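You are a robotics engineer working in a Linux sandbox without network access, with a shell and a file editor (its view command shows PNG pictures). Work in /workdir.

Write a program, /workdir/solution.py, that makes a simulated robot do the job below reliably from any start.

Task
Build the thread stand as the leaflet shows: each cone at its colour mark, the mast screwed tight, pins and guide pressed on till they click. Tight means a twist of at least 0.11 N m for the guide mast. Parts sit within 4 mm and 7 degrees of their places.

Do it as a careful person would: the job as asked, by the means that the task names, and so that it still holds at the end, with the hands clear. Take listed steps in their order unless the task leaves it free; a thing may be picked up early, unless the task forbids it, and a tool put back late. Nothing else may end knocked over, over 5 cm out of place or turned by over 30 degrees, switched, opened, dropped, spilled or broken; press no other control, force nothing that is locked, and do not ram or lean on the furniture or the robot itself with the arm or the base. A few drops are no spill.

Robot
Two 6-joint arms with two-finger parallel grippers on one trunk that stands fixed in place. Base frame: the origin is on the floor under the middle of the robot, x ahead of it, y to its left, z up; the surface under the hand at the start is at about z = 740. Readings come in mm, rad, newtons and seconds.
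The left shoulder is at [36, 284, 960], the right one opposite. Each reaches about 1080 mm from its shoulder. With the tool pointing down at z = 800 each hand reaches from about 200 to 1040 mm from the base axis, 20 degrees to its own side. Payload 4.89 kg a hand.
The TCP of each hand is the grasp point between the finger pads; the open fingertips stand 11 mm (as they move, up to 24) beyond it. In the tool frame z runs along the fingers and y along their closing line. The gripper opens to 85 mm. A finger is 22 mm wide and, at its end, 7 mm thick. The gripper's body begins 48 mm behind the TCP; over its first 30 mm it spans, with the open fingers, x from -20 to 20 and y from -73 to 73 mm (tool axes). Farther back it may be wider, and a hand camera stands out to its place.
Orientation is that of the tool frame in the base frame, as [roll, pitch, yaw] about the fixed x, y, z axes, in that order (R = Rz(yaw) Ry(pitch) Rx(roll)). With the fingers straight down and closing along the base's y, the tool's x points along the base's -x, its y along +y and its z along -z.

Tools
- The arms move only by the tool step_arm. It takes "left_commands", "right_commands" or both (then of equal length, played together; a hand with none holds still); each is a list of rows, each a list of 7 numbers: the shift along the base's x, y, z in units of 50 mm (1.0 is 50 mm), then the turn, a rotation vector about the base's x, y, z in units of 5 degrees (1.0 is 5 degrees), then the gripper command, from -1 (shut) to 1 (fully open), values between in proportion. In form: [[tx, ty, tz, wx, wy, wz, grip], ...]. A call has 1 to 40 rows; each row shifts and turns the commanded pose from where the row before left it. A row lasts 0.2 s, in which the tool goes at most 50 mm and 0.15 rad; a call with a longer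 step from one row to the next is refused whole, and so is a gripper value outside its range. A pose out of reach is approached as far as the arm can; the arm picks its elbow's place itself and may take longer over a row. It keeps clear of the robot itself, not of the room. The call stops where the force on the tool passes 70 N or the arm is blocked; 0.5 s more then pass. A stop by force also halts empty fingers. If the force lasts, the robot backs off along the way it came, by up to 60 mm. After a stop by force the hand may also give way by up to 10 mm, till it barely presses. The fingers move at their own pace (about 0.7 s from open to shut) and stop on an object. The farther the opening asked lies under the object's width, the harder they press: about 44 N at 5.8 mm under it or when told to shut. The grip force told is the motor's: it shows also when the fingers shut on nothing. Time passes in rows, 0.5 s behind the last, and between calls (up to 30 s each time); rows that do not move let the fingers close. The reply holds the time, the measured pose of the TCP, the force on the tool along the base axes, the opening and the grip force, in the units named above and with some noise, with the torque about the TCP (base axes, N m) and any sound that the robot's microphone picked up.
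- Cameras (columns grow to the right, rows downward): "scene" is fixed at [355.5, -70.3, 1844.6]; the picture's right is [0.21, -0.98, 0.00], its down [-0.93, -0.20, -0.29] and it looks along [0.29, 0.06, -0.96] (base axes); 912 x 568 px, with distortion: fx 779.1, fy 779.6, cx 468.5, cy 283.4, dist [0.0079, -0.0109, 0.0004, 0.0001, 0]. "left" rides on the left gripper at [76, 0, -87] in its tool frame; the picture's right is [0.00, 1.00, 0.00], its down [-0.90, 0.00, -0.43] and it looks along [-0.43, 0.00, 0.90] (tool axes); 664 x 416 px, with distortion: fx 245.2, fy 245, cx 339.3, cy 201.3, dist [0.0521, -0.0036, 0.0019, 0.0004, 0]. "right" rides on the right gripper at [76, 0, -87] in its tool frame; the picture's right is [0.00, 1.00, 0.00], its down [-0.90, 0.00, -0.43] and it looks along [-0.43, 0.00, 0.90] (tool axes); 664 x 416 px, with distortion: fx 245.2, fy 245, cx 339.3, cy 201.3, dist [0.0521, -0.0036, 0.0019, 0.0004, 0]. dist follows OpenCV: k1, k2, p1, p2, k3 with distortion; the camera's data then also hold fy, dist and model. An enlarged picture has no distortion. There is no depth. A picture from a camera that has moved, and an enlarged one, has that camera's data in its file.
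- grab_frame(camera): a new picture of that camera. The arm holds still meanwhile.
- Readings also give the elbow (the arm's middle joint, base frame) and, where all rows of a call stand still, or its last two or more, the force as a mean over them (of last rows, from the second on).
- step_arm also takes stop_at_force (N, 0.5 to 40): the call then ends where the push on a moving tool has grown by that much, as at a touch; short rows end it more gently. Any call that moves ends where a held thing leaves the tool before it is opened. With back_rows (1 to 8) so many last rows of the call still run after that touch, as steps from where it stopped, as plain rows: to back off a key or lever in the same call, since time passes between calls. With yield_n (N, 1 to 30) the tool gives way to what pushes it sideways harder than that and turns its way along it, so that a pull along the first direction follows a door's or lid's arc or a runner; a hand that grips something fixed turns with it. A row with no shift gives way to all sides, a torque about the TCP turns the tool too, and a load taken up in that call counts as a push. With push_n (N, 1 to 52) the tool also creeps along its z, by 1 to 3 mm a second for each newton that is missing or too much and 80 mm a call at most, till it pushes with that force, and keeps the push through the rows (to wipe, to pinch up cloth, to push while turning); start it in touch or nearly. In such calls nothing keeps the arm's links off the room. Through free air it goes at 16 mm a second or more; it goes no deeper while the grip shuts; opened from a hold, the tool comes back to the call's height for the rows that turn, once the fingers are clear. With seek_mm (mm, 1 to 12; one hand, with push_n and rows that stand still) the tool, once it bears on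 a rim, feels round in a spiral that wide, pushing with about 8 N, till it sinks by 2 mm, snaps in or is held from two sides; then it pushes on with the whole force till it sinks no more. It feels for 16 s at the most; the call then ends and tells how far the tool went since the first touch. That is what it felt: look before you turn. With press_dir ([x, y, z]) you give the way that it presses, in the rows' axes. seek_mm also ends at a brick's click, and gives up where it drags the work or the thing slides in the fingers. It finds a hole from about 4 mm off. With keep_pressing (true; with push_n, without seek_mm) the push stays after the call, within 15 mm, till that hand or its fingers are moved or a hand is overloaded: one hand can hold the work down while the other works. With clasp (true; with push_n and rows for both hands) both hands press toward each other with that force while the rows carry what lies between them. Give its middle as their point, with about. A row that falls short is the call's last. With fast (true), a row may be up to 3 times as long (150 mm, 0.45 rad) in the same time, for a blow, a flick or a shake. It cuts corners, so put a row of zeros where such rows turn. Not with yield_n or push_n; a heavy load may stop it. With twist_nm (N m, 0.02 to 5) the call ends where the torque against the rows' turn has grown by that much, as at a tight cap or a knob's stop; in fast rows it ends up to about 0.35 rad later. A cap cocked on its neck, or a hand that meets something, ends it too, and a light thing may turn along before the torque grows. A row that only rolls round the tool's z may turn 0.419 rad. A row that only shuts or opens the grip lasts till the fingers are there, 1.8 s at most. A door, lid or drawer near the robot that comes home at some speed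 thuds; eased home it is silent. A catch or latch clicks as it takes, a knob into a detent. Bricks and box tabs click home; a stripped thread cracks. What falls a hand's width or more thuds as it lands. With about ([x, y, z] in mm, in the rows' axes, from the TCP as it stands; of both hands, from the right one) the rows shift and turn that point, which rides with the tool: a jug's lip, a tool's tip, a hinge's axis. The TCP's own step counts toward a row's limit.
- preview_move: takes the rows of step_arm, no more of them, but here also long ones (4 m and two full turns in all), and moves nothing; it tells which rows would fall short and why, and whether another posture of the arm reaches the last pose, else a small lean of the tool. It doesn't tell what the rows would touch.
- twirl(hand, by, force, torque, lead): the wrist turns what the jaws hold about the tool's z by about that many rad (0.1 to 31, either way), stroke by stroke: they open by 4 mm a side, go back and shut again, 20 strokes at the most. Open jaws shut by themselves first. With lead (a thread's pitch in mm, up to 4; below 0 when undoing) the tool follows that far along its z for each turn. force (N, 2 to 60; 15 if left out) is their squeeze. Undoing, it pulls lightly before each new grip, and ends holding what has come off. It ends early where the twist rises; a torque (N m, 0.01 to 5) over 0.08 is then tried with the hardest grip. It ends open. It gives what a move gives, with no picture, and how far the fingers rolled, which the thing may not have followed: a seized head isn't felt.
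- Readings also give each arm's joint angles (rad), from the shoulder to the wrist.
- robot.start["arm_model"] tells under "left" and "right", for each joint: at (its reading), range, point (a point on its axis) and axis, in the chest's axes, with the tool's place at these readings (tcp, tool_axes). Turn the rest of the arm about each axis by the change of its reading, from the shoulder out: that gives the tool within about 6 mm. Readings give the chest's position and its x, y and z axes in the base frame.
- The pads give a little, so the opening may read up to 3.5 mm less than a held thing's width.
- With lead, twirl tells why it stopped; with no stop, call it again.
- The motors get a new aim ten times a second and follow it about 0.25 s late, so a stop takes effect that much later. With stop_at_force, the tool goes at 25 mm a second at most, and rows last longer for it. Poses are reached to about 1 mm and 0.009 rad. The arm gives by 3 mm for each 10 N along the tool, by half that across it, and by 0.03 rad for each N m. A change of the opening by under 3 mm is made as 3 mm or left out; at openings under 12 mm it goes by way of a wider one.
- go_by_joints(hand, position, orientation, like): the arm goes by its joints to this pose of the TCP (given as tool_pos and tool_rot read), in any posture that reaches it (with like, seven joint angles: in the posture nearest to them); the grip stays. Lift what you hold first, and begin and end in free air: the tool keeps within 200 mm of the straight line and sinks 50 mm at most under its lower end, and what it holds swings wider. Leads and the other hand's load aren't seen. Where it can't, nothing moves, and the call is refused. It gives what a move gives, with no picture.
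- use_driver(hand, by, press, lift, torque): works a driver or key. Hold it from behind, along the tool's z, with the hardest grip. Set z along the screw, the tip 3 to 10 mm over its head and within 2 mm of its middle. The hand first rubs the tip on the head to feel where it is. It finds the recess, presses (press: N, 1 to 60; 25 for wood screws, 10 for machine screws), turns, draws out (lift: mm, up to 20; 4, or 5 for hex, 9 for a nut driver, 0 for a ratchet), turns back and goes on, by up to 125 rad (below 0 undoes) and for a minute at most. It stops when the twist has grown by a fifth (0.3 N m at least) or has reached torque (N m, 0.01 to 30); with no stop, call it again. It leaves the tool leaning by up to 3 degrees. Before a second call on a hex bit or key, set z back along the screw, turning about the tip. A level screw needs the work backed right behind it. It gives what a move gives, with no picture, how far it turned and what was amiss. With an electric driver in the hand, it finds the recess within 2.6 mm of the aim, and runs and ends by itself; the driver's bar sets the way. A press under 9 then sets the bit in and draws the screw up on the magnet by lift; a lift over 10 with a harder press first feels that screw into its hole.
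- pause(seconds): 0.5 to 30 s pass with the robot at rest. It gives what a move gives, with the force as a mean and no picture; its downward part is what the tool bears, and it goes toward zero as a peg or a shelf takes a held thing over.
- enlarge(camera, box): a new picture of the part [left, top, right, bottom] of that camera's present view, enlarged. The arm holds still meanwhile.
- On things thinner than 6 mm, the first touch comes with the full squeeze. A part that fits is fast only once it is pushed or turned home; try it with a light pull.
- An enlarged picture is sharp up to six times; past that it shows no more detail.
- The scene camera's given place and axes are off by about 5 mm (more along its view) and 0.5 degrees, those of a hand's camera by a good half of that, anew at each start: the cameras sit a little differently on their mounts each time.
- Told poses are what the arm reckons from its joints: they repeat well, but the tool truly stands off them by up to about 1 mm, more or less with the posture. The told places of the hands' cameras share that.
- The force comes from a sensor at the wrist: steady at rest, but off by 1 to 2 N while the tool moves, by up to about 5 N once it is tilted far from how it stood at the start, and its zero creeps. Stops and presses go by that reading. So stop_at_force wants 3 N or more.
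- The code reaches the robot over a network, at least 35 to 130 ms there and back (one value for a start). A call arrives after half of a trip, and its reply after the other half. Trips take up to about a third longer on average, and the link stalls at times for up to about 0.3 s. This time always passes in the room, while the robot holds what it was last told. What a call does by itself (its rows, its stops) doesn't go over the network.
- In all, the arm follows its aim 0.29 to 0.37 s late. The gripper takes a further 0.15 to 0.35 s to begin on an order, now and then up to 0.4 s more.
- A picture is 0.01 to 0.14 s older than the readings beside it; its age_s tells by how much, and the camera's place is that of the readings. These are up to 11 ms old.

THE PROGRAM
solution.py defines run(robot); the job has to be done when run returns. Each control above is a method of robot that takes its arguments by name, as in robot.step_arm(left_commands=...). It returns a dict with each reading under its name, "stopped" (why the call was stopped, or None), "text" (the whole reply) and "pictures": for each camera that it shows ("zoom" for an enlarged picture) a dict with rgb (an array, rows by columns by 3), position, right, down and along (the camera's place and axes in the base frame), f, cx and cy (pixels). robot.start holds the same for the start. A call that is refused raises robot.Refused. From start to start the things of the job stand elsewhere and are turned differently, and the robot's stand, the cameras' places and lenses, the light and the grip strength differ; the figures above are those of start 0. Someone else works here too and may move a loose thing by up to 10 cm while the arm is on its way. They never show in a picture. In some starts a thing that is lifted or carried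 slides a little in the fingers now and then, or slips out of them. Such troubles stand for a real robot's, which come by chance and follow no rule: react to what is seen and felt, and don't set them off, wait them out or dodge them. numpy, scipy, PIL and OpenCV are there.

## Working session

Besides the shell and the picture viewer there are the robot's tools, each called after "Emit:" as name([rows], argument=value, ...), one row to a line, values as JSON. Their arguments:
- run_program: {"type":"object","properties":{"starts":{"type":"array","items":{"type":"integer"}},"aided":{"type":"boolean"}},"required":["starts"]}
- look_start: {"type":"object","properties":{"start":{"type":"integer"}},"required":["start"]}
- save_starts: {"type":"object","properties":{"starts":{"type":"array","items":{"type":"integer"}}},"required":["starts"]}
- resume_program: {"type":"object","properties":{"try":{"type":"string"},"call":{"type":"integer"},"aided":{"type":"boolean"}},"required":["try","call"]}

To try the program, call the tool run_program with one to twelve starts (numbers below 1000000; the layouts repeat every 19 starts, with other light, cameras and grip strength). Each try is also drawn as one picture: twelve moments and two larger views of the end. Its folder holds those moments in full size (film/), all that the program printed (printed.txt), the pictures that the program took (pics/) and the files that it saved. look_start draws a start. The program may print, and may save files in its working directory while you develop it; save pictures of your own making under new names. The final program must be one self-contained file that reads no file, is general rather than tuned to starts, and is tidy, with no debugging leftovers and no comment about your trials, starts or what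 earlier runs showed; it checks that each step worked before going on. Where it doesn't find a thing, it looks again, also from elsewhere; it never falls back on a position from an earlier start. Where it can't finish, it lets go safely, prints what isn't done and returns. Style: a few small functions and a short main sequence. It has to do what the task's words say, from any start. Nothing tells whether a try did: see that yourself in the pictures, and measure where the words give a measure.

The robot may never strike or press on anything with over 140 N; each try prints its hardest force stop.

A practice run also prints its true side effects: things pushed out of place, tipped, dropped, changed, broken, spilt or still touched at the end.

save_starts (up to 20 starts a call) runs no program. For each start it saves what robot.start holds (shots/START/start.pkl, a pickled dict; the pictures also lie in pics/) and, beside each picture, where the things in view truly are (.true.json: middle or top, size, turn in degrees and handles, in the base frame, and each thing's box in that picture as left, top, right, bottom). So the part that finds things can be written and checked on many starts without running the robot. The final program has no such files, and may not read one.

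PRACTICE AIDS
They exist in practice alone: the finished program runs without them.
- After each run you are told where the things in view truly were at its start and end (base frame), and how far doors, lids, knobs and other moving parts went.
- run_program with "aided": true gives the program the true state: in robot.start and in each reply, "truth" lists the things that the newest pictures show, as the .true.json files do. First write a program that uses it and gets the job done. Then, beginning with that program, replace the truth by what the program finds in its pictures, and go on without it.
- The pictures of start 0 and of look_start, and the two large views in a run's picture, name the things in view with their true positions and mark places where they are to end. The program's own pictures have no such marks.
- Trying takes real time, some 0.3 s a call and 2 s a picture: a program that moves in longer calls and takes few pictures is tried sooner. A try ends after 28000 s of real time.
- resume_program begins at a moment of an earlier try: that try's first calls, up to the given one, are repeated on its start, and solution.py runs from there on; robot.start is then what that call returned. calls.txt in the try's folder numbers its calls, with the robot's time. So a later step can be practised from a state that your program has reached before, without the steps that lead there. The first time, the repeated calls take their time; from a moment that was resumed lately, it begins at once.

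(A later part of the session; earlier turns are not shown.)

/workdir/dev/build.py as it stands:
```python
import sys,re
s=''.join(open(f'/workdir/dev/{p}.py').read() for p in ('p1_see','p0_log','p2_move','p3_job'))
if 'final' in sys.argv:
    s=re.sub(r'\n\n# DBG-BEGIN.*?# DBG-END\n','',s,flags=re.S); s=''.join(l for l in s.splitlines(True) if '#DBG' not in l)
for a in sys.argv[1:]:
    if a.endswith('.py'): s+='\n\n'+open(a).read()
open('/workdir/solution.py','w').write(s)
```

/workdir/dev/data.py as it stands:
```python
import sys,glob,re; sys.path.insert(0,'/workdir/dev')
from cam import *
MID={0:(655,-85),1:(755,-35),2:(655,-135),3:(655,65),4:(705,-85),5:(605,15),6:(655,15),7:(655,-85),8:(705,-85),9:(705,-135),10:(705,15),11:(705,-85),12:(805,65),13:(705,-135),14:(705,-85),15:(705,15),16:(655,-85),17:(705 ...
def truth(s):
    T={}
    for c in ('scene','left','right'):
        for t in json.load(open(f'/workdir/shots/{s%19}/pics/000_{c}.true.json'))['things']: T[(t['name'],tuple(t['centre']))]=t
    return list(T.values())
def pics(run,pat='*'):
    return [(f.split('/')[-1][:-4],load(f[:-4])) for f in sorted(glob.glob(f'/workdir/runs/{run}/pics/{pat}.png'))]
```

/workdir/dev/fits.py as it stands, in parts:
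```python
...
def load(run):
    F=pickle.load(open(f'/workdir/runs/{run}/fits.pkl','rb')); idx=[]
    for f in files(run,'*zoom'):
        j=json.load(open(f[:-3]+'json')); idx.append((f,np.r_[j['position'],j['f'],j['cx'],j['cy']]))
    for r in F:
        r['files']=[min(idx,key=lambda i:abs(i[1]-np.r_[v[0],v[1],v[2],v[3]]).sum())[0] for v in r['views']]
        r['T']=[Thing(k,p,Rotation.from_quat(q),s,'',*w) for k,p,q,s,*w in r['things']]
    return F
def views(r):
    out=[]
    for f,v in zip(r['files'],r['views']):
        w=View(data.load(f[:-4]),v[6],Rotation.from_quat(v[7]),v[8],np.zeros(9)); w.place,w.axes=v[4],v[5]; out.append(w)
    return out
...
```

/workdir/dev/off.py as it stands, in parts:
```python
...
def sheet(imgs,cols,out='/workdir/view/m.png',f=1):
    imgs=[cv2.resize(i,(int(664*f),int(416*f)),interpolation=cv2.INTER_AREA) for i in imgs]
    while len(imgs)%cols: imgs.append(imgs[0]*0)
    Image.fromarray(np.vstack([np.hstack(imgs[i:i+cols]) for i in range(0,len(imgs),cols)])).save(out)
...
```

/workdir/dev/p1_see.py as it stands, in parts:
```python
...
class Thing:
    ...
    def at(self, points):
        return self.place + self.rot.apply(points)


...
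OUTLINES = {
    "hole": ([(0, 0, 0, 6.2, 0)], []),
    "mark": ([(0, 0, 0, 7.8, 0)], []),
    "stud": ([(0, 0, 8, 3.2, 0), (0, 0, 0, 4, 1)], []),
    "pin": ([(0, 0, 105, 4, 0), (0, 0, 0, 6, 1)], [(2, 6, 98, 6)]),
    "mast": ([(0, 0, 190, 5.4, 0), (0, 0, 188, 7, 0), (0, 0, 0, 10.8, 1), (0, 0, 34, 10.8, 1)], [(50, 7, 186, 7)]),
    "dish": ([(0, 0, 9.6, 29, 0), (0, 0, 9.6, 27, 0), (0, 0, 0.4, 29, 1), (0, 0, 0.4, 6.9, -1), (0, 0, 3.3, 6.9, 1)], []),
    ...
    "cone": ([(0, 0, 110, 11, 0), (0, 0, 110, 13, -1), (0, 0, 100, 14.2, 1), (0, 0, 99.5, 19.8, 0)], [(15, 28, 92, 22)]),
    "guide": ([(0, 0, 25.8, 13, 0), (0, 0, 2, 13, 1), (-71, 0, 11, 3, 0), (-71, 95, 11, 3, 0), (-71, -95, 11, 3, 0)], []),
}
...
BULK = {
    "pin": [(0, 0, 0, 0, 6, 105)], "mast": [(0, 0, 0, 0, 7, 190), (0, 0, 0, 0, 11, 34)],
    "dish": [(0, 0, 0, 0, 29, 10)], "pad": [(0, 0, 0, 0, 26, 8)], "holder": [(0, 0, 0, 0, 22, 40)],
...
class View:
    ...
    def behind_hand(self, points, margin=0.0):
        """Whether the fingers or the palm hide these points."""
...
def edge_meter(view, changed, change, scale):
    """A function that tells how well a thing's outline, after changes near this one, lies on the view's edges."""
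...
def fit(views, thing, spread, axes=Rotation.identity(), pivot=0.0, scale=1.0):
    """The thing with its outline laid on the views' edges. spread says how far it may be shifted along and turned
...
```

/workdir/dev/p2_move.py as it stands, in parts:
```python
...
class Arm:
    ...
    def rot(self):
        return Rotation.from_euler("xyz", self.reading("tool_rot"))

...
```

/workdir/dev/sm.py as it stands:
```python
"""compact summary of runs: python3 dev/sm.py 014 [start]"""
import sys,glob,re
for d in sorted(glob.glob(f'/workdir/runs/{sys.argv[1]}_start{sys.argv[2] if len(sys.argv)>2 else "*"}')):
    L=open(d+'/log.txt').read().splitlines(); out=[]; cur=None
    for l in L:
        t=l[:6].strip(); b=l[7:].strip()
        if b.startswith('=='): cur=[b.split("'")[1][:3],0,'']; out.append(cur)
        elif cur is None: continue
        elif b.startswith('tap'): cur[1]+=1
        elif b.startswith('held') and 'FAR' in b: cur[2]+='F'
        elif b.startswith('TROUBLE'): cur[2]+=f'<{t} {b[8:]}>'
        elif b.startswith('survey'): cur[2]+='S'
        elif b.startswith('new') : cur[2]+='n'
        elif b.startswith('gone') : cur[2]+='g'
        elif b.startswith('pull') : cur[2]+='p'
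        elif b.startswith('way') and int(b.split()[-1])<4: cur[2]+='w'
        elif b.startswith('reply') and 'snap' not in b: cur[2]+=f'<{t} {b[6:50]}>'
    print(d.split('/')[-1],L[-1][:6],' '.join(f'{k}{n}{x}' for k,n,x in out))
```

View /workdir/start0/pics/000_scene.png

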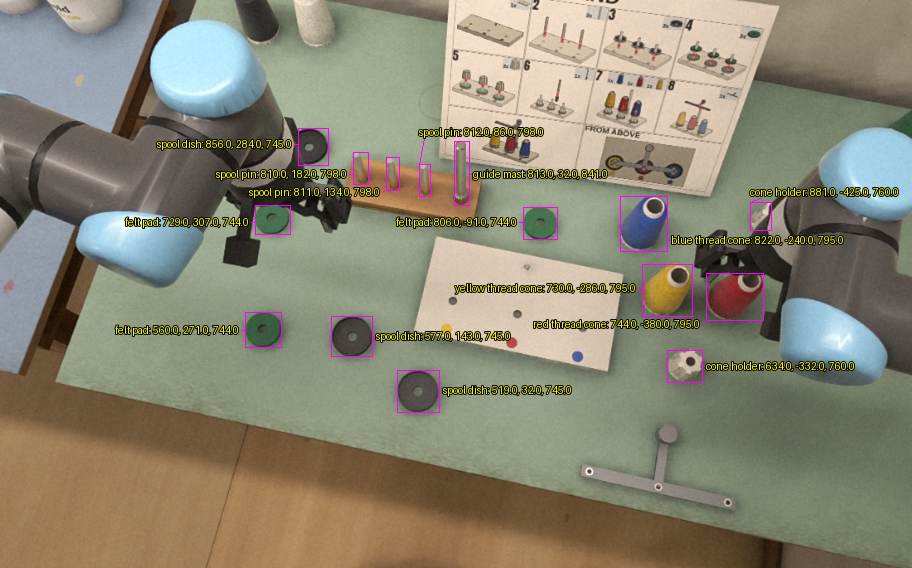

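```bash
cd /workdir; python3 dev/sm.py 014; for s in 0 2 4 5; do echo == $s; awk '/== \(.guide/{f=1} f' runs/014_start$s/log.txt | cut -c1-170 | head -40; done
```

```text
014_start0  705.8 pin1 pin1 pin1 dis1 dis1 dis1 pad1 pad1F pad1<280.3 left None stopped in row 1 (left hand): the > hol0<308.7 the holder is not between the jaws>gnS hol1 hol1 hol1 mas1p con1 con1 con1 gui4
014_start1  679.5 pin1 pin1 pin1 dis1 dis1 dis1 pad1 pad1 pad1 hol1 hol1 hol1 mas17F<473.6 the mast does not go on>S mas0SSSSSSS<675.9 no mast is to be found>
014_start12  479.8 pin1 pin1 pin17F<241.6 the pin does not go on>S pin0SSSSSSS<475.5 no pin is to be found>
014_start2  763.6 pin1F pin1 pin1F dis1 dis1 dis1 pad1 pad1 pad1<301.5 left None stopped in row 1 (left hand): the >F hol1 hol1 hol1 mas1p con0<595.1 right thud stopped in row 11 (right hand): t><595.1 the cone is not in the jaws>nS con1 con1 con1 gui4
014_start4  753.0 pin1 pin1 pin1 dis1 dis1nnn dis1 pad1 pad1 pad1 hol1 hol1 hol1 mas9FFFp con1 con1 con1 gui4
014_start5  679.2 pin1 pin1 pin1 dis1 dis1 dis1 pad1<245.1 left thud None [601.7 109.5 872.5 -0.0 -0.2 > pad1<269.4 left thud None [603.5 14.1 873.5  0.0 -0.2  > pad1<297.7 left thud None [603.7 -80.8 871.1  0.1 -1.5 > hol1 hol1 hol1 mas1p con1 con1w con1 gui1
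== 0
 658.6 == ('guide', 1)
 658.6 grasp guide right [528.2 -320.2 768.0  0.0  0.0  0.0] 40
 661.9 seen [529.1 -319.1 740.0] [0.9 1.1 0.0] [0.0 0.0 -0.3] 0.7
 665.1 low [-0.3 -0.2 -0.0 -0.0 -0.0 0.1] [0.1 0.1 0.0] 0.67
 673.6   truth mast [1.0 0.3 0.5] tilt 0 yaw -88.0
 673.6 socket [1.1 0.5 0.0] 0.64
 673.6 held [-0.1 1.2 -0.0][-0.1 -1.0 0.4] 0.72 | [0.0 1.3 0.3][-0.0 -1.4 0.4] 0.73 | 
 676.4   aimed [-0.3 -0.0 2.1]
 678.7 tap (0, 0) [-0.8 -0.1 -1.1] [-1.1 -0.2 1.0]
 681.5   truth mast [-0.1 -0.2 0.5] tilt 0 yaw -88.0
 681.5 socket [-0.2 0.1 0.0] 0.63
 681.5 held [-0.2 0.6 0.0][0.0 -0.0 0.1] 0.71 | [-0.1 0.6 0.0][0.0 -0.0 0.1] 0.71 | 
 683.4   aimed [0.0 0.3 3.0]
 685.7 tap (0, 0) [-0.8 0.3 -1.2] [-1.2 -0.4 -0.1]
 687.4   aimed [1.0 0.3 2.9]
 689.5 tap (1, 0) [1.0 0.1 0.4] [-0.4 -0.4 1.2]
 692.2   aimed [-1.0 -0.2 2.5]
 694.5 tap (-1, 0) [-1.1 0.2 -4.6] [-0.7 -0.2 0.0]
 696.8   reply right snap None [725.0 -86.6 961.1 -0.9 -0.7  0.3] [-6.2 -0.3 30.8] 25.9 43.7
 696.8 press [-0.3 0.9 0.1] snap [-6.2 -0.3 30.8]
 698.1   ease 9.9 961.1602738218332
 699.0   ease 4.199999999999999 961.1602738218332
 699.9   ease 0.4 961.1602738218332
 702.3 CONFIRM guide [-0.5 0.8 -0.7] [0.0 0.0 -0.0] 0.72
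 705.8 END cpu 43
== 2
 706.5 == ('guide', 1)
 706.5 grasp guide right [487.0 -442.5 768.0 -175.5  0.0  0.0] 35
 712.9 seen [486.5 -441.8 740.0] [-0.5 0.7 0.0] [0.0 0.0 -0.1] 0.72
 716.6 low [0.4 0.1 -0.5 -0.1 -0.4 0.1] [0.2 0.8 0.0] 0.6
 727.9   truth mast [-0.9 -0.3 0.9] tilt 0 yaw -105.0
 727.9 socket [0.7 -0.2 0.0] 0.75
 727.9 held [-0.2 -1.6 -0.0][-0.1 -1.1 0.5] 0.71 | [-0.2 -1.6 0.3][-0.1 -1.5 0.5] 0.71 | 
 730.1   aimed [-0.5 -0.1 3.1]
 732.7 tap (0, 0) [-0.7 -0.1 -1.7] [-0.2 -0.6 -1.7]
 735.8   truth mast [-1.6 -0.1 0.9] tilt 0 yaw -105.0
 735.8 socket [0.1 -0.1 0.0] 0.74
 735.8 held [0.5 -0.3 0.0][0.0 -0.7 0.0] 0.73 | [0.6 -0.3 0.0][0.1 -0.8 0.1] 0.73 | 
 738.0   aimed [-0.1 -0.3 2.9]
 740.5 tap (0, 0) [0.2 -0.3 -0.5] [0.2 0.0 -0.6]
 742.5   aimed [0.7 0.1 3.3]
 744.8 tap (1, 0) [1.3 -0.3 0.8] [-0.5 -0.9 -0.7]
 748.9   aimed [-1.0 -0.5 2.6]
 751.3 tap (-1, 0) [-0.9 -0.4 -5.0] [0.4 -0.4 -1.5]
 753.7   reply right snap None [728.3 -133.8 954.4  -0.3  -1.5  -0.0] [-1.2 -1.0 23.4] 26.0 37.2
 753.7 press [0.6 -0.5 -6.2] snap [-1.2 -1.0 23.4]
 754.9   ease 8.5 954.3050400840739
 756.0   ease 3.2 954.3050400840739
 757.0   ease 1.0 954.3050400840739
 759.8 CONFIRM guide [-0.4 0.1 -1.1] [0.0 0.0 0.0] 0.73
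 763.6 END cpu 44
== 4
 698.9 == ('guide', 1)
 698.9 grasp guide right [563.5 -470.1 768.0 -183.5  0.0  0.0] 33
 705.5 seen [565.8 -474.2 740.0] [2.3 -4.0 0.0] [0.0 0.0 -0.1] 0.75
 708.9 low [0.4 -0.7 -0.3 0.1 -0.2 -0.1] [0.0 0.2 0.0] 0.71
 721.0   truth mast [0.2 1.1 1.0] tilt 0 yaw -90.0
 721.0 socket [0.5 2.3 0.0] 0.65
 721.0 held [1.1 0.8 -0.0][-0.2 -1.1 0.3] 0.67 | [1.2 0.8 0.3][-0.3 -1.5 0.3] 0.67 | 
 723.0   aimed [0.2 0.1 2.6]
 725.5 tap (0, 0) [-0.8 0.2 -1.5] [-1.5 0.1 -0.4]
 728.4   truth mast [-0.3 -1.3 1.0] tilt 0 yaw -90.0
 728.4 socket [0.0 -0.4 0.0] 0.63
 728.4 held [-0.1 -0.3 0.0][-0.1 -0.0 -0.0] 0.68 | [-0.1 -0.3 -0.0][-0.1 -0.0 -0.0] 0.68 | 
 730.4   aimed [-0.0 -0.2 3.5]
 732.7 tap (0, 0) [0.4 -0.2 0.2] [-0.3 -0.5 0.5]
 733.6   aimed [0.6 -0.3 3.2]
 736.0 tap (1, 0) [0.6 -0.4 0.1] [-0.2 -0.4 0.5]
 737.9   aimed [-0.6 -0.1 2.9]
 740.2 tap (-1, 0) [-1.1 -0.1 -4.7] [-0.3 -0.5 -0.1]
 742.5   reply right snap None [776.0 -87.2 954.0  9.3 -0.6 -0.0] [-1.9 -0.8 21.9] 25.7 34.7
 742.5 press [0.0 2.4 -6.4] snap [-1.9 -0.8 21.9]
 743.7   ease 7.8999999999999995 953.9998079800232
 744.6   ease 2.7 953.9998079800232
 745.6   ease 3.2 953.9998079800232
 746.5   ease -0.8 953.9998079800232
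 749.2 CONFIRM guide [-0.9 1.9 -0.2] [0.0 0.0 -0.3] 0.74
 753.0 END cpu 41
== 5
 641.3 == ('guide', 1)
 641.3 grasp guide right [462.5 -267.8 768.0 165.2  0.0  0.0] 35
 648.9   truth guide [31.1 -8.9 0.4] tilt 0 yaw 75.0
 648.9 seen [460.6 -263.5 740.0] [-1.8 4.2 0.0] [0.0 0.0 -0.9] 0.75
 652.3   truth guide [31.2 -8.7 0.4] tilt 0 yaw 75.0
 652.3 low [0.4 0.4 -0.5 -0.1 -0.0 -0.2] [-0.1 0.1 0.0] 0.69
 663.1   truth mast [-0.4 -0.7 0.4] tilt 0 yaw -114.0
 663.1 socket [0.7 -0.2 0.0] 0.73
 663.1 held [1.7 -0.3 -0.0][-0.2 -1.5 0.0] 0.75 | [1.7 -0.3 -0.2][-0.2 -1.4 0.0] 0.75 | 
 665.1   aimed [-0.1 -0.2 3.1]
 667.6 tap (0, 0) [-0.8 0.0 -4.5] [-4.0 0.3 2.1]
 670.0   reply right snap None [672.7 16.0 959.6  0.2 -1.2  0.1] [-7.0 -1.2 28.2] 26.0 36.6
 670.0 press [0.0 0.3 -1.0] snap [-7.0 -1.2 28.2]
 671.2   ease 10.9 959.6470908279312
 672.3   ease 3.4 959.7470908279312
 673.2   ease 1.4 959.7470908279312
 675.7   truth guide [-34.4 -0.7  0.4] tilt 0 yaw -90.0
 675.7 CONFIRM guide [-0.3 0.2 -1.0] [0.0 0.0 0.1] 0.75
 679.2 END cpu 39
```

```bash
cd /workdir/dev; python3 - <<'E'
import re
s=open('p1_see.py').read()
s=s.replace('''"mast": ([(0, 0, 190, 5.4, 0), (0, 0, 188, 7, 0), (0, 0, 0, 10.8, 1), (0, 0, 34, 10.8, 1)], [(50, 7, 186, 7)]),''','''"mast": ([(0, 0, 190, 5.4, 0), (0, 0, 188, 7, 0), (0, 0, 0.5, 11, 1), (0, 0, 38, 11, 1), (0, 0, 40, 7, 1)],
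             [(2, 11.2, 36, 11.2), (44, 7, 186, 7)]),''')
s=s.replace('(0, 0, 0, 0, 11, 34)]','(0, 0, 0, 0, 11, 40)]')
open('p1_see.py','w').write(s)
E
python3 build.py; cat off.py; python3 fits.py 014_start2:736.0 014_start2:736.1 014_start4:728.0 014_start4:728.1; awk '/== \(.guide/{f=1} f' ../runs/013_start3/log.txt | grep -E "grasp|tap"
```

```text
import sys; sys.path.insert(0,'/workdir/dev')
from p1_see import *
import p1_see; p1_see.log_fit=p1_see.log=lambda *a:None
import data, glob, pickle
from PIL import Image
np.set_printoptions(suppress=True,precision=2,linewidth=170)
NOM=np.array([[0,1,0],[-.9026,0,-.4306],[-.4306,0,.9026]])
def mk(path,opening=85,mount=np.zeros(9),side='left'):
    c=data.load(path.replace('.png',''))
    told=np.array([c['right'],c['down'],c['along']]); R=Rotation.from_matrix(told.T@NOM)
    return View(c,c['position']-R.apply([76.2,0,-86.2])+mount[6:9],R,opening,mount)
PAL={0:(0,0,0),MAT:(120,200,140),GLARE:(200,255,220),FELT:(0,100,0),WOOD:(190,120,40),YELLOW:(255,255,0),RED:(255,0,0),BLUE:(0,0,255),DARK:(60,60,60),LIGHT:(255,255,255),METAL:(160,160,160),OTHER:(255,0,255)}
def painted(v):
    o=np.zeros(v.paint.shape+(3,),np.uint8)
    for k,c in PAL.items(): o[v.paint==k]=c
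    o[(v.paint&WOOD>0)&(v.paint!=WOOD)]=(220,160,90)
    return o[1:-1,1:-1]
def draw(v,th,img=None,scale=1,col=(255,0,255)):
    img=v.picture['rgb'].copy() if img is None else img
    p,_=outline(th,v.place); P=th.at(p*scale); P=P[v.shows(P)]
    for u in v.pixels(P): cv2.circle(img,(int(u[0]*16),int(u[1]*16)),20,col,-1,cv2.LINE_AA,4)
    return img
def sheet(imgs,cols,out='/workdir/view/m.png',f=1):
    imgs=[cv2.resize(i,(int(664*f),int(416*f)),interpolation=cv2.INTER_AREA) for i in imgs]
    while len(imgs)%cols: imgs.append(imgs[0]*0)
    Image.fromarray(np.vstack([np.hstack(imgs[i:i+cols]) for i in range(0,len(imgs),cols)])).save(out)
def files(run,pat='*'): return sorted(glob.glob(f'/workdir/runs/{run}/pics/{pat}.png'))
 666.3 grasp guide right [540.0 -186.8 768.0 118.2  0.0  0.0] 36
 689.4 tap (0, 0) [0.1 -0.3 -1.1] [0.0 -0.4 2.2]
 696.3 tap (0, 0) [-0.1 -0.2 0.0] [-0.3 -0.4 0.7]
 700.0 tap (1, 0) [1.0 0.2 1.0] [0.0 0.1 1.7]
 704.4 tap (-1, 0) [-1.1 -0.2 -4.3] [0.4 -0.4 0.5]
```

View /workdir/view/m.png

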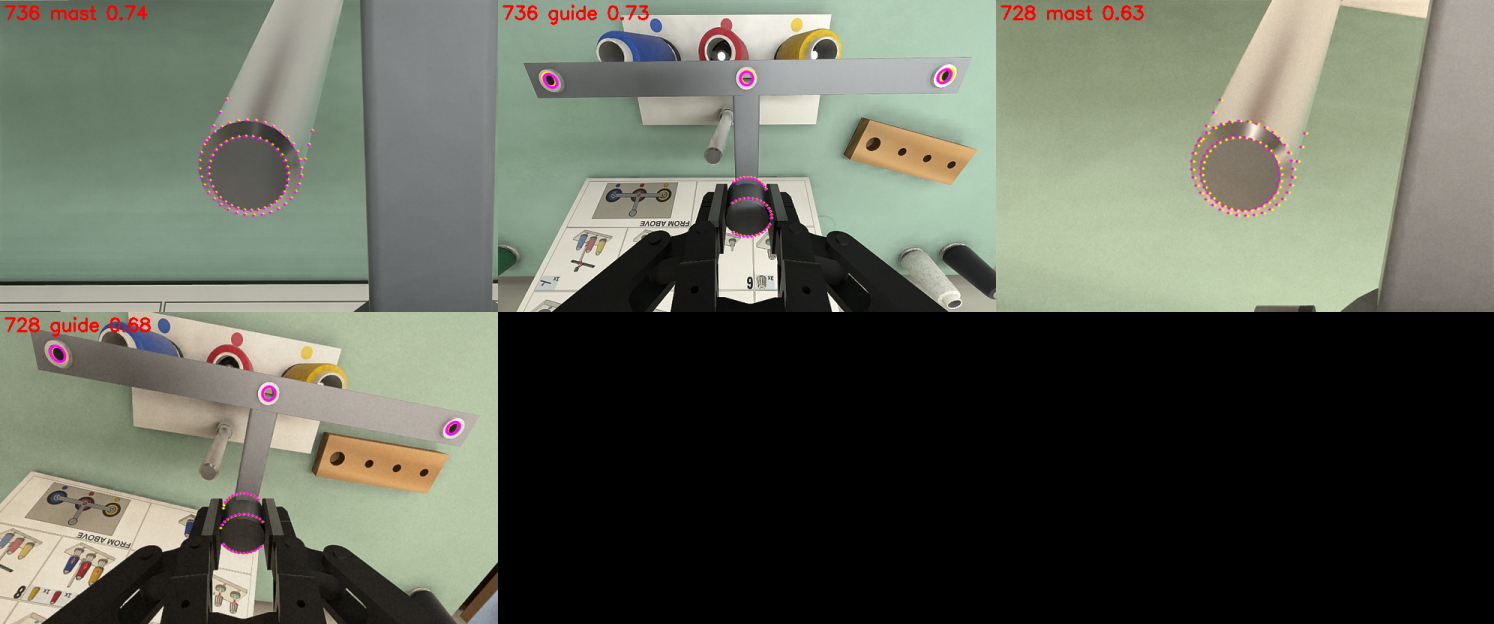

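```bash
cd /workdir/dev; cat > t11.py <<'E'
from fits import *
import time
from scipy.optimize import minimize
rs=[]
for run in ('014_start0','014_start2','014_start5','014_start4','013_start3'):
    F=load(run); m=[r for r in F if r['T'][0].kind=='guide']
    rs+=[m[0],m[1]]
V=[views(r) for r in rs]
def model(p):
    zt,zb,d,ze,s,re,R=p
    OUTLINES['guide']=([(0,0,zt,R,0),(0,0,zb,R,1),(-d,0,ze,re,0),(-d,s,ze,re,0),(-d,-s,ze,re,0)],[])
def sc(v,t,blur):
    m=edge_meter(v[0],lambda c:replace(t,place=t.place+c[:3]),np.zeros(6),1); return m(np.zeros((1,6)),blur).mean()
T=[r['T'][1] for r in rs]
p=np.array([25.8,2,71,11,95,3,13])
for it in range(4):
    model(p); T=[fit(v,t,[1,1,0,0,0,.5]) for v,t in zip(V,T)]
    def f(q,blur):
        model(q[:7]); return -np.mean([sc(v,replace(t,place=t.at([q[7],0,0])),blur) for v,t in zip(V,T)])
    q=np.r_[p,0]
    for blur in (2,1):
        r=minimize(f,q,args=(blur,),method='Nelder-Mead',options=dict(initial_simplex=np.r_[[q],q+.6*np.eye(8)],maxfev=500)); q=r.x
    p=q[:7]; T=[replace(t,place=t.at([q[7],0,0])) for t in T]; print(q,r.fun)
E
timeout 550 python3 t11.py
```

```text
[26.43  4.28 71.12 10.22 94.78  3.21 12.85  0.03] -0.8009089563307205
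[26.4   4.67 71.13 10.28 94.76  3.22 12.87 -0.  ] -0.8034428343938309
[26.37  3.5  71.15 10.16 94.83  3.24 12.82  0.03] -0.8047840212920555
[26.33  4.06 71.2  10.24 94.76  3.22 12.85  0.04] -0.8044231033346134
```

```bash
cd /workdir/dev; python3 - <<'E'
s=open('p1_see.py').read()
a=s.index('    "guide": ([(0, 0, 25.8'); b=s.index('\n',a)
s=s[:a]+'''    "guide": ([(0, 0, 26.3, 12.9, 0), (0, 0, 4, 12.9, 1), *((-71.2, y, 10.2, 3.2, 0) for y in (-94.8, 0, 94.8))], []),'''+s[b:]
open('p1_see.py','w').write(s)
E
cat > t12.py <<'E'
from fits import *
for run in ('014_start0','014_start2','014_start5','014_start4','013_start3'):
    F=load(run); m=[r for r in F if r['T'][0].kind=='guide']
    for r in m[2:3]:
        v=views(r); axes=Rotation.from_matrix(v[0].tool_rot.as_matrix())*Rotation.from_euler('y',180,degrees=True)
        f=fit(v,r['T'][0],[1,.6,.1,.3,.7,1],axes); o=r['T'][1]
        print(run,axes.inv().apply(f.place-o.place),axes.inv().apply((f.rot*r['T'][0].rot.inv()).as_rotvec(degrees=True)),round(f.score,2),round(o.score,2))
E
python3 t12.py
```

```text
014_start0 [-0.04 -0.09 -0.  ] [ 0.03 -0.16  0.39] 0.74 0.72
014_start2 [-0.1   0.02 -0.02] [-0.13 -0.2   0.51] 0.72 0.71
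014_start5 [-0.08 -0.05 -0.02] [-0.16 -0.57  0.04] 0.74 0.75
014_start4 [ 0.01 -0.12  0.02] [-0.07 -0.19  0.27] 0.7 0.67
013_start3 [-0.08 -0.01 -0.01] [-0.03 -0.33  0.58] 0.74 0.7
```

```bash
cd /workdir; grep -h "CONFIRM mast" runs/01[34]*/log.txt; for k in pin dish pad holder cone; do echo $k; grep -h "CONFIRM $k" runs/014*/log.txt | python3 -c "
import sys,re,numpy as np
A=np.array([[float(x) for x in re.findall(r'-?\d+\.\d+',l)] for l in sys.stdin]); print(len(A),A.mean(0)[1:].round(2),A.std(0)[1:].round(2),A.min(0)[-1])"; done; grep -h -A3 "== ('pad" runs/014_start5/log.txt | head -0; awk '/== \(.pad., 0/{f=1} /== \(.holder., 0/{f=0} f' runs/014_start5/log.txt | cut -c1-200
```

```text
 577.9 CONFIRM mast [1.4 0.0 -0.0] [-0.0 -0.1 0.0] 0.77
 580.9 CONFIRM mast [1.2 0.5 -0.5] [0.0 0.0 0.0] 0.61
 577.9 CONFIRM mast [2.0 -0.1 -1.0] [0.0 0.0 0.0] 0.75
 616.8 CONFIRM mast [1.1 2.1 -0.3] [0.0 0.0 0.0] 0.59
 553.9 CONFIRM mast [1.9 0.1 -1.0] [0.0 0.0 0.0] 0.69
pin
17 [ 0.51  0.35 -0.14  0.19  0.28  0.    0.7 ] [0.75 0.16 0.37 0.25 0.71 0.   0.06] 0.59
dish
15 [0.07 0.02 0.09 0.   0.   0.   0.68] [0.68 0.53 0.22 0.   0.   0.   0.03] 0.59
pad
15 [-0.62  0.08  2.39  0.    0.    0.    0.55] [0.62 0.59 0.7  0.   0.   0.   0.02] 0.5
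holder
15 [0.15 0.21 0.19 0.   0.   0.   0.47] [0.54 0.47 0.38 0.   0.   0.   0.03] 0.42
cone
12 [0.33 0.33 0.79 0.   0.   0.   0.68] [0.78 0.59 0.42 0.   0.   0.   0.05] 0.6
 227.2 == ('pad', 0)
 227.2 grasp pad left [427.8 36.8 764.3 -15.0  0.0  0.0] 40
 229.2   truth pad [0.1 -1.4 0.4] tilt 0 yaw 164.0
 229.2 seen [428.2 37.7 740.0] [0.4 1.0 0.0] [0.0 0.0 0.0] 0.72
 232.1   truth pad [-0.3 -0.9 0.4] tilt 0 yaw 164.0
 232.1 low [0.0 0.1 -0.1 -0.1 -0.3 0.1] [0.1 -0.2 0.0] 0.57
 239.3   truth pin [-0.1 -0.4 0.4] tilt 0 yaw -25.0
 239.3 socket [0.3 0.3 0.0] 0.73
 239.3   truth pad [-1.2 0.1 0.1] tilt 0 yaw 178.0
 239.3 held [0.0 1.1 0.0][-0.0 -0.7 -0.0] 0.74 | [-0.2 1.1 0.3][-0.0 -0.9 0.0] 0.74 | 
 241.2   aimed [-0.4 -0.1 2.9]
 243.5 tap (0, 0) [-0.5 0.1 -3.6] [-0.7 -1.8 0.8]
 245.1   reply left thud None [601.7 109.5 872.5 -0.0 -0.2  0.2] [-1.0 -1.8 0.7] 46.7 0.1
 248.1 slid [0.0 0.3 0.2] [-0.4 -1.1 0.6] 46.7 
 251.0   truth pad [-1.1 -0.4 0.9] tilt 0 yaw 178.0
 251.0 CONFIRM pad [-0.8 0.6 2.6] [0.0 0.0 0.0] 0.56
 251.0 == ('pad', 1)
 251.0 grasp pad left [454.8 155.2 764.3  0.0  0.0  0.0] 40
 252.9   truth pad [0.1 0.1 0.4] tilt 0 yaw 0.0
 252.9 seen [455.9 154.4 740.0] [1.1 -0.8 0.0] [0.0 0.0 0.0] 0.76
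 255.9   truth pad [-1.0 -0.6 0.4] tilt 0 yaw 0.0
 255.9 low [-0.3 0.3 0.2 -0.0 -0.0 0.0] [-0.0 -0.1 0.0] 0.56
 263.1   truth pin [-0.4 -0.4 0.4] tilt 0 yaw -25.0
 263.1 socket [1.2 0.1 0.0] 0.73
 263.1   truth pad [-0.7 -0.0 -0.5] tilt 0 yaw 0.0
 263.1 held [-0.5 1.4 -0.0][-0.0 -0.2 0.0] 0.74 | [0.3 1.4 -1.1][-0.0 -1.3 -0.0] 0.75 | 
 265.0   aimed [-0.0 0.2 2.5]
 267.7 tap (0, 0) [-0.4 0.3 -3.1] [-0.2 -1.2 1.6]
 269.4   reply left thud None [603.5 14.1 873.5  0.0 -0.2  0.3] [-0.4 -1.2 0.9] 46.0 0.1
 272.4 slid [0.1 0.2 0.1] [-0.8 -0.3 0.7] 46.0 
 275.1   truth pad [0.6 -0.4 0.9] tilt 0 yaw 0.0
 275.1 CONFIRM pad [0.0 0.9 2.8] [0.0 0.0 0.0] 0.56
 275.1 == ('pad', 2)
 275.1 grasp pad left [547.8 542.2 764.3  0.0  0.0  0.0] 40
 279.5   truth pad [0.2 -0.6 0.4] tilt 0 yaw -20.0
 279.5 seen [546.3 544.3 740.0] [-1.4 2.0 0.0] [0.0 0.0 0.0] 0.78
 282.6   truth pad [-0.4 -1.5 0.4] tilt 0 yaw -20.0
 282.6 low [0.5 -0.4 -0.0 -0.0 0.2 0.1] [-0.0 -0.2 0.0] 0.57
 291.6   truth pin [-0.6 -0.4 0.4] tilt 1 yaw -39.0
 291.6 socket [-0.1 -0.5 0.0] 0.74
 291.6   truth pad [-0.9 0.3 0.7] tilt 0 yaw -22.0
 291.6 held [-0.2 1.3 0.0][0.0 -1.4 0.0] 0.67 | [-1.3 1.4 1.6][0.2 -0.7 -0.0] 0.69 | 
 293.5   aimed [-0.2 0.4 3.2]
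 296.1 tap (0, 0) [-0.2 0.5 -5.0] [-1.1 -1.2 0.8]
 297.7   reply left thud None [603.7 -80.8 871.1  0.1 -1.5 -0.5] [-0.9 -1.1 0.9] 46.5 0.2
 300.7 slid [-0.0 -0.0 0.2] [-0.2 -0.5 0.4] 46.5 
 303.8   truth pad [-0.6 -1.4 0.9] tilt 0 yaw -23.0
 303.8 CONFIRM pad [-0.9 -0.4 1.4] [0.0 0.0 0.0] 0.55
```

```bash
cd /workdir; awk '/== \(.pin., 2/{f=1} /TROUBLE/{f=0} f' runs/014_start12/log.txt | grep -v -E "aimed|tap \(-?[12]|tap \(0, -?1" | cut -c1-170; echo; for s in 1 4; do awk '/== \(.mast./{f=1} /TROUBLE|catch/{f=0} f' runs/014_start$s/log.txt | grep -v -E "aimed|tap \(-?[12]|tap \(0, -?1"| cut -c1-170; echo; done;  awk '/== \(.pin., 0/{f=1} /== \(.pin., 1/{f=0} f' runs/014_start2/log.txt | cut -c1-170
```

```text
 128.2 == ('pin', 2)
 128.2 grasp pin left [949.7 350.1 820.6 -45.0 24.0  0.0] 33
 132.6   truth pin [-1.0 -0.9 0.1] tilt 0 yaw -82.0
 132.6 seen [960.2 340.5 746.0] [9.0 -8.1 0.0] [0.0 0.0 0.0] 0.42
 137.6   truth pin [-10.1  7.2  0.1] tilt 0 yaw -82.0
 137.6 low [0.7 0.0 -0.1 -0.3 0.2 -0.0] [-0.2 -0.5 0.0] 0.66
 146.1 socket [-0.5 -0.1 0.0] 0.93
 146.1   truth pin [-12.7 -0.4  0.1] tilt 1 yaw -36.0
 146.1 held [-0.8 0.7 0.0][0.1 -0.1 0.0] 0.31 | [21.5 -1.4 8.3][-0.5 -10.1 -0.0] 0.39 | FAR
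 151.4 tap (0, 0) [0.0 0.0 3.5] [-0.2 -0.2 1.7]
 154.5 socket [-0.2 0.1 0.0] 0.19
 154.5   truth pin [-26.0  0.9  0.4] tilt 10 yaw -36.0
 154.5 held [-1.0 0.2 0.0][-0.1 0.0 -0.0] 0.41 | [2.1 0.0 0.0][-0.1 -1.0 0.0] 0.38 | 
 160.3 tap (0, 0) [0.0 -0.1 -0.2] [0.1 0.3 0.7]
 185.2 socket [0.0 0.0 0.0] 0.18
 185.2   truth pin [-25.8  1.1  0.2] tilt 10 yaw -37.0
 185.2 held [-0.1 0.2 -0.0][-0.0 -0.0 0.0] 0.39 | [1.0 0.2 3.9][-0.0 -0.3 0.0] 0.38 | 
 192.9 tap (0, 0) [0.0 0.3 0.8] [0.0 -0.2 0.6]
 281.0 == ('pin', 2)
 311.4 survey [] [('l', 1046, 34), ('d', 821, 524), ('r', 948, 369), ('d', 675, 343), ('p', 640, 128), ('p', 694, 248), ('p', 773, 339), ('d', 659, 39), ('h', 647, -87), 
 339.0 survey [] [('l', 1046, 34), ('r', 949, 370), ('d', 675, 343), ('d', 822, 515), ('p', 640, 129), ('p', 695, 248), ('p', 774, 339), ('d', 659, 39), ('h', 647, -85), 
 366.7 survey [] [('l', 1046, 34), ('d', 821, 525), ('r', 949, 369), ('d', 675, 343), ('p', 641, 127), ('p', 694, 247), ('p', 773, 339), ('d', 659, 39), ('h', 647, -87), 
 393.5 survey [] [('l', 1046, 34), ('p', 776, 339), ('d', 820, 522), ('r', 944, 369), ('d', 676, 342), ('p', 695, 247), ('g', 756, -258), ('d', 661, 40), ('p', 648, 120),
 419.4 survey [] [('l', 1046, 34), ('p', 776, 339), ('d', 821, 523), ('r', 946, 369), ('d', 677, 342), ('p', 695, 246), ('d', 661, 40), ('p', 646, 122), ('h', 927, -382),
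 448.2 survey [] [('l', 1046, 34), ('d', 677, 345), ('d', 821, 525), ('p', 696, 249), ('p', 779, 338), ('r', 947, 371), ('d', 658, 40), ('p', 639, 128), ('h', 645, -87), 
 475.5 survey [] [('l', 1046, 34), ('d', 677, 344), ('d', 821, 524), ('p', 695, 249), ('p', 779, 339), ('r', 949, 371), ('d', 658, 39), ('p', 641, 128), ('h', 645, -87), 

 373.4 == ('mast', 1)
 373.4 grasp mast left [877.2 178.3 901.0  0.0  8.0  0.0] 35
 380.8   truth mast [1.1 1.1 1.7] tilt 0 yaw -59.0
 380.8 seen [878.1 179.5 746.0] [0.2 1.2 0.0] [0.0 0.0 0.0] 0.73
 386.4   truth mast [0.1 0.2 1.7] tilt 0 yaw -59.0
 386.4 low [-0.2 -0.2 -0.2 0.2 0.2 -0.1] [1.0 -0.2 0.0] 0.73
 392.0 socket [0.4 0.0 0.0] 0.6
 392.0   truth mast [-1.3 0.4 1.7] tilt 0 yaw -59.0
 392.0 held [1.8 0.0 0.0][-0.3 0.6 0.0] 0.50 | [1.6 -0.5 1.5][-0.4 -0.2 0.0] 0.50 | 
 396.3 tap (0, 0) [-0.6 0.1 -0.2] [1.2 0.0 0.9]
 399.1 socket [-0.1 0.1 0.0] 0.6
 399.1   truth mast [-4.4 0.2 2.0] tilt 1 yaw -59.0
 399.1 held [-0.2 -0.2 0.0][0.0 -0.0 0.0] 0.50 | [4.2 0.1 0.0][0.1 -1.2 -0.0] 0.48 | 
 404.2 tap (0, 0) [-0.1 -0.2 -0.1] [0.9 -0.3 0.6]
 424.8 socket [0.2 0.1 0.0] 0.55
 424.8   truth mast [-4.2 0.0 2.1] tilt 1 yaw -60.0
 424.8 held [0.6 -0.1 0.0][-0.1 0.2 -0.0] 0.43 | [3.9 -0.8 2.4][-0.3 -2.6 0.0] 0.50 | FAR
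 428.9 tap (0, 0) [0.7 0.5 1.9] [0.9 0.0 0.8]
 501.7 == ('mast', 1)
 528.4 survey [] [('l', 989, -40), ('r', 836, 243), ('cb', 643, -228), ('g', 577, -490), ('cr', 988, -487), ('cy', 895, -340)]
 553.4 survey [] [('l', 989, -40), ('r', 836, 242), ('cb', 643, -228), ('g', 575, -491), ('cr', 988, -487), ('cy', 899, -340)]
 578.8 survey [] [('l', 989, -40), ('r', 836, 243), ('cb', 643, -228), ('g', 576, -490), ('cr', 988, -487), ('cy', 895, -342)]
 604.0 survey [] [('l', 989, -40), ('r', 838, 243), ('g', 576, -491), ('cb', 643, -229), ('cr', 989, -487), ('cy', 896, -337)]
 626.4 survey [] [('l', 989, -40), ('r', 838, 242), ('g', 576, -491), ('cb', 643, -229), ('cr', 989, -487), ('cy', 896, -340)]
 652.3 survey [] [('l', 989, -40), ('r', 838, 242), ('cb', 643, -226), ('g', 576, -491), ('cr', 989, -488), ('cy', 893, -340)]
 675.9 survey [] [('l', 989, -40), ('r', 838, 242), ('cb', 643, -226), ('g', 576, -491), ('cr', 988, -487), ('cy', 893, -340)]

 405.8 == ('mast', 1)
 405.8 grasp mast right [793.6 95.6 901.0  0.0  8.0  0.0] 38
 409.7   truth mast [-1.4 -1.3 1.0] tilt 0 yaw -90.0
 409.7 seen [797.0 96.1 746.0] [2.7 0.6 0.0] [0.0 0.0 0.0] 0.7
 414.8   truth mast [-0.7 -0.9 1.0] tilt 0 yaw -90.0
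 414.8 low [-0.3 -0.2 -0.1 -0.1 0.0 0.1] [0.6 -0.3 0.0] 0.71
 420.4 socket [0.1 1.3 0.0] 0.59
 420.4   truth mast [-1.3 -0.1 0.8] tilt 0 yaw -90.0
 420.4 held [1.8 0.6 0.0][-0.0 0.5 0.0] 0.33 | [5.8 2.1 0.7][0.4 -1.3 -0.0] 0.40 | FAR
 425.0 tap (0, 0) [0.1 0.4 0.2] [-0.2 0.1 0.5]
 428.0 socket [0.1 -0.2 0.0] 0.26
 428.0   truth mast [-4.8 -2.1 0.9] tilt 1 yaw -90.0
 428.0 held [-0.7 -0.7 0.0][-0.1 -0.0 -0.0] 0.33 | [-13.4 -1.5  1.1][-0.5 7.3 0.0] 0.39 | FAR
 432.3 tap (0, 0) [-0.0 -0.1 1.2] [0.2 -0.3 0.6]
 453.4 socket [0.1 -0.2 0.0] 0.6
 453.4   truth mast [-3.3 -0.8 1.5] tilt 6 yaw -90.0
 453.4 held [3.0 0.4 0.0][0.0 0.5 0.0] 0.35 | [2.9 0.4 5.6][0.0 -2.3 0.0] 0.48 | FAR
 460.2 tap (0, 0) [0.0 -0.2 4.7] [0.4 0.5 1.3]

  59.8 == ('pin', 0)
  59.8 grasp pin left [817.2 230.0 821.0 -75.0  0.0  0.0] 38
  66.9   truth pin [-2.6 17.6 0.4] tilt 0 yaw -105.0
  66.9 seen [817.8 244.5 746.0] [0.6 14.5 0.0] [0.0 0.0 0.0] 0.38
  71.9   truth pin [-3.2 3.1 0.4] tilt 0 yaw -105.0
  71.9 low [0.1 -0.1 0.5 0.1 0.1 -0.0] [-1.4 3.0 0.0] 0.73
  80.4 socket [0.7 0.5 0.0] 0.97
  80.4   truth pin [-1.0 0.2 -7.0] tilt 0 yaw -34.0
  80.4 held [-0.5 0.7 -0.0][-0.2 0.8 0.0] 0.29 | [1.8 0.9 -9.2][-0.0 -0.1 -0.0] 0.54 | FAR
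  83.8   aimed [0.3 0.0 3.4]
  86.4 tap (0, 0) [1.2 0.3 -4.8] [0.9 0.7 0.5]
  88.9   reply left snap None [659.0 -41.3 824.3  0.0  0.1  0.4] [-0.9 3.0 23.3] 11.7 37.8
  88.9 press [2.5 0.8 -6.8] snap [-0.9 3.0 23.3]
  90.1   ease 8.8 824.3720467473481
  91.1   ease 2.9 824.3720467473481
  92.1   ease 0.7 824.3720467473481
  95.0   truth pin [-0.4 0.0 0.9] tilt 1 yaw -34.0
  95.0 CONFIRM pin [0.4 0.4 -0.6] [0.5 0.4 -0.0] 0.72
```

```bash
cd /workdir/dev; python3 fits.py 014_start12:133 014_start12:138 014_start12:146.1 014_start2:67 014_start2:72 014_start2:80.2
```

```text
(no output)
```

View /workdir/view/m.png

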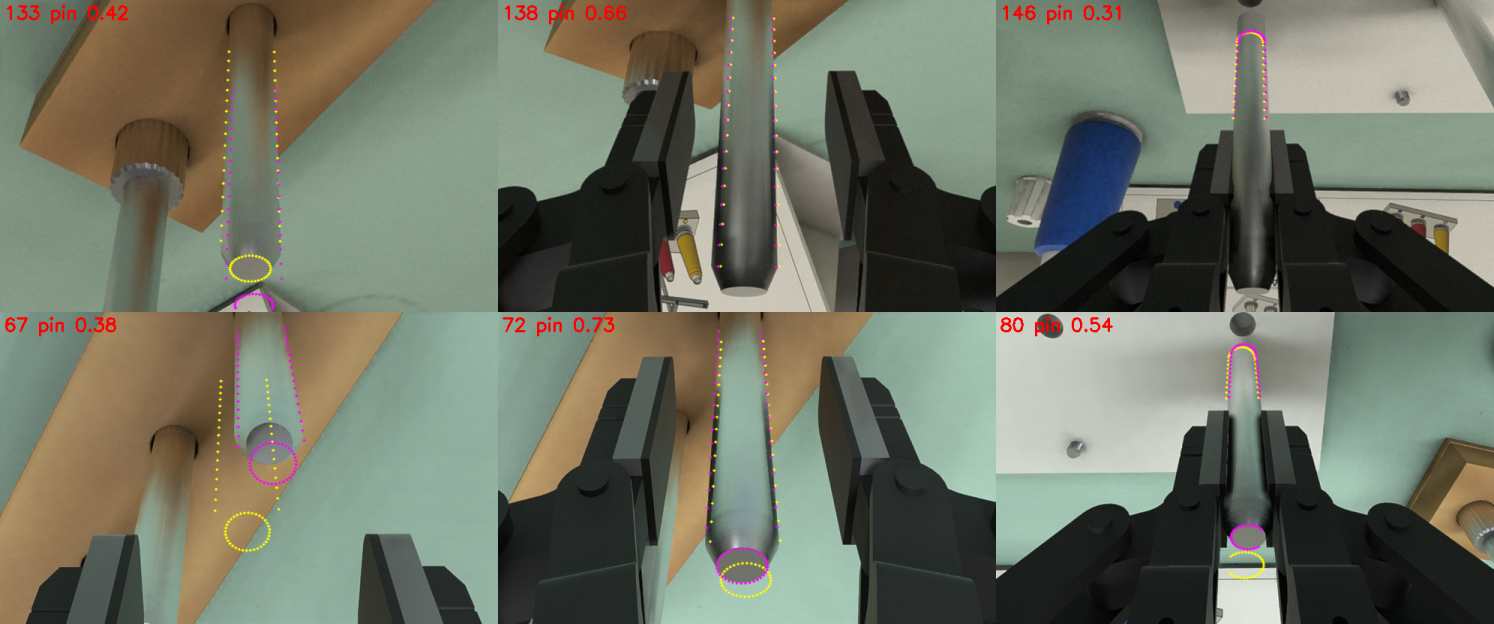

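```bash
cd /workdir/dev; cat > t13.py <<'E'
from fits import *
ims=[]
def over(v):
    slopes=(np.dstack(np.meshgrid(*map(np.arange,v.size)))-v.centre)/v.focal
    slopes/=1+v.lens[0]*.85*(slopes**2).sum(-1,keepdims=True)
    im=v.picture['rgb'].copy()
    for m,c in((0,(255,0,0)),(2.5,(255,255,0))):
        h=v.behind_hand(v.place+1000*(slopes@v.axes[:2]+v.axes[2]),m).astype(np.uint8)
        im[cv2.morphologyEx(h,cv2.MORPH_GRADIENT,np.ones((2,2),np.uint8))>0]=c
    return im
for run,t,i in(('014_start12',138,0),('014_start12',146,1),('014_start2',736,1),('014_start5',239,1)):
    F=load(run); r=[r for r in F if abs(r['t']-t)<1.01][i]; ims.append(over(views(r)[0]))
sheet(ims,2)
E
python3 t13.py
```

```text
(no output)
```

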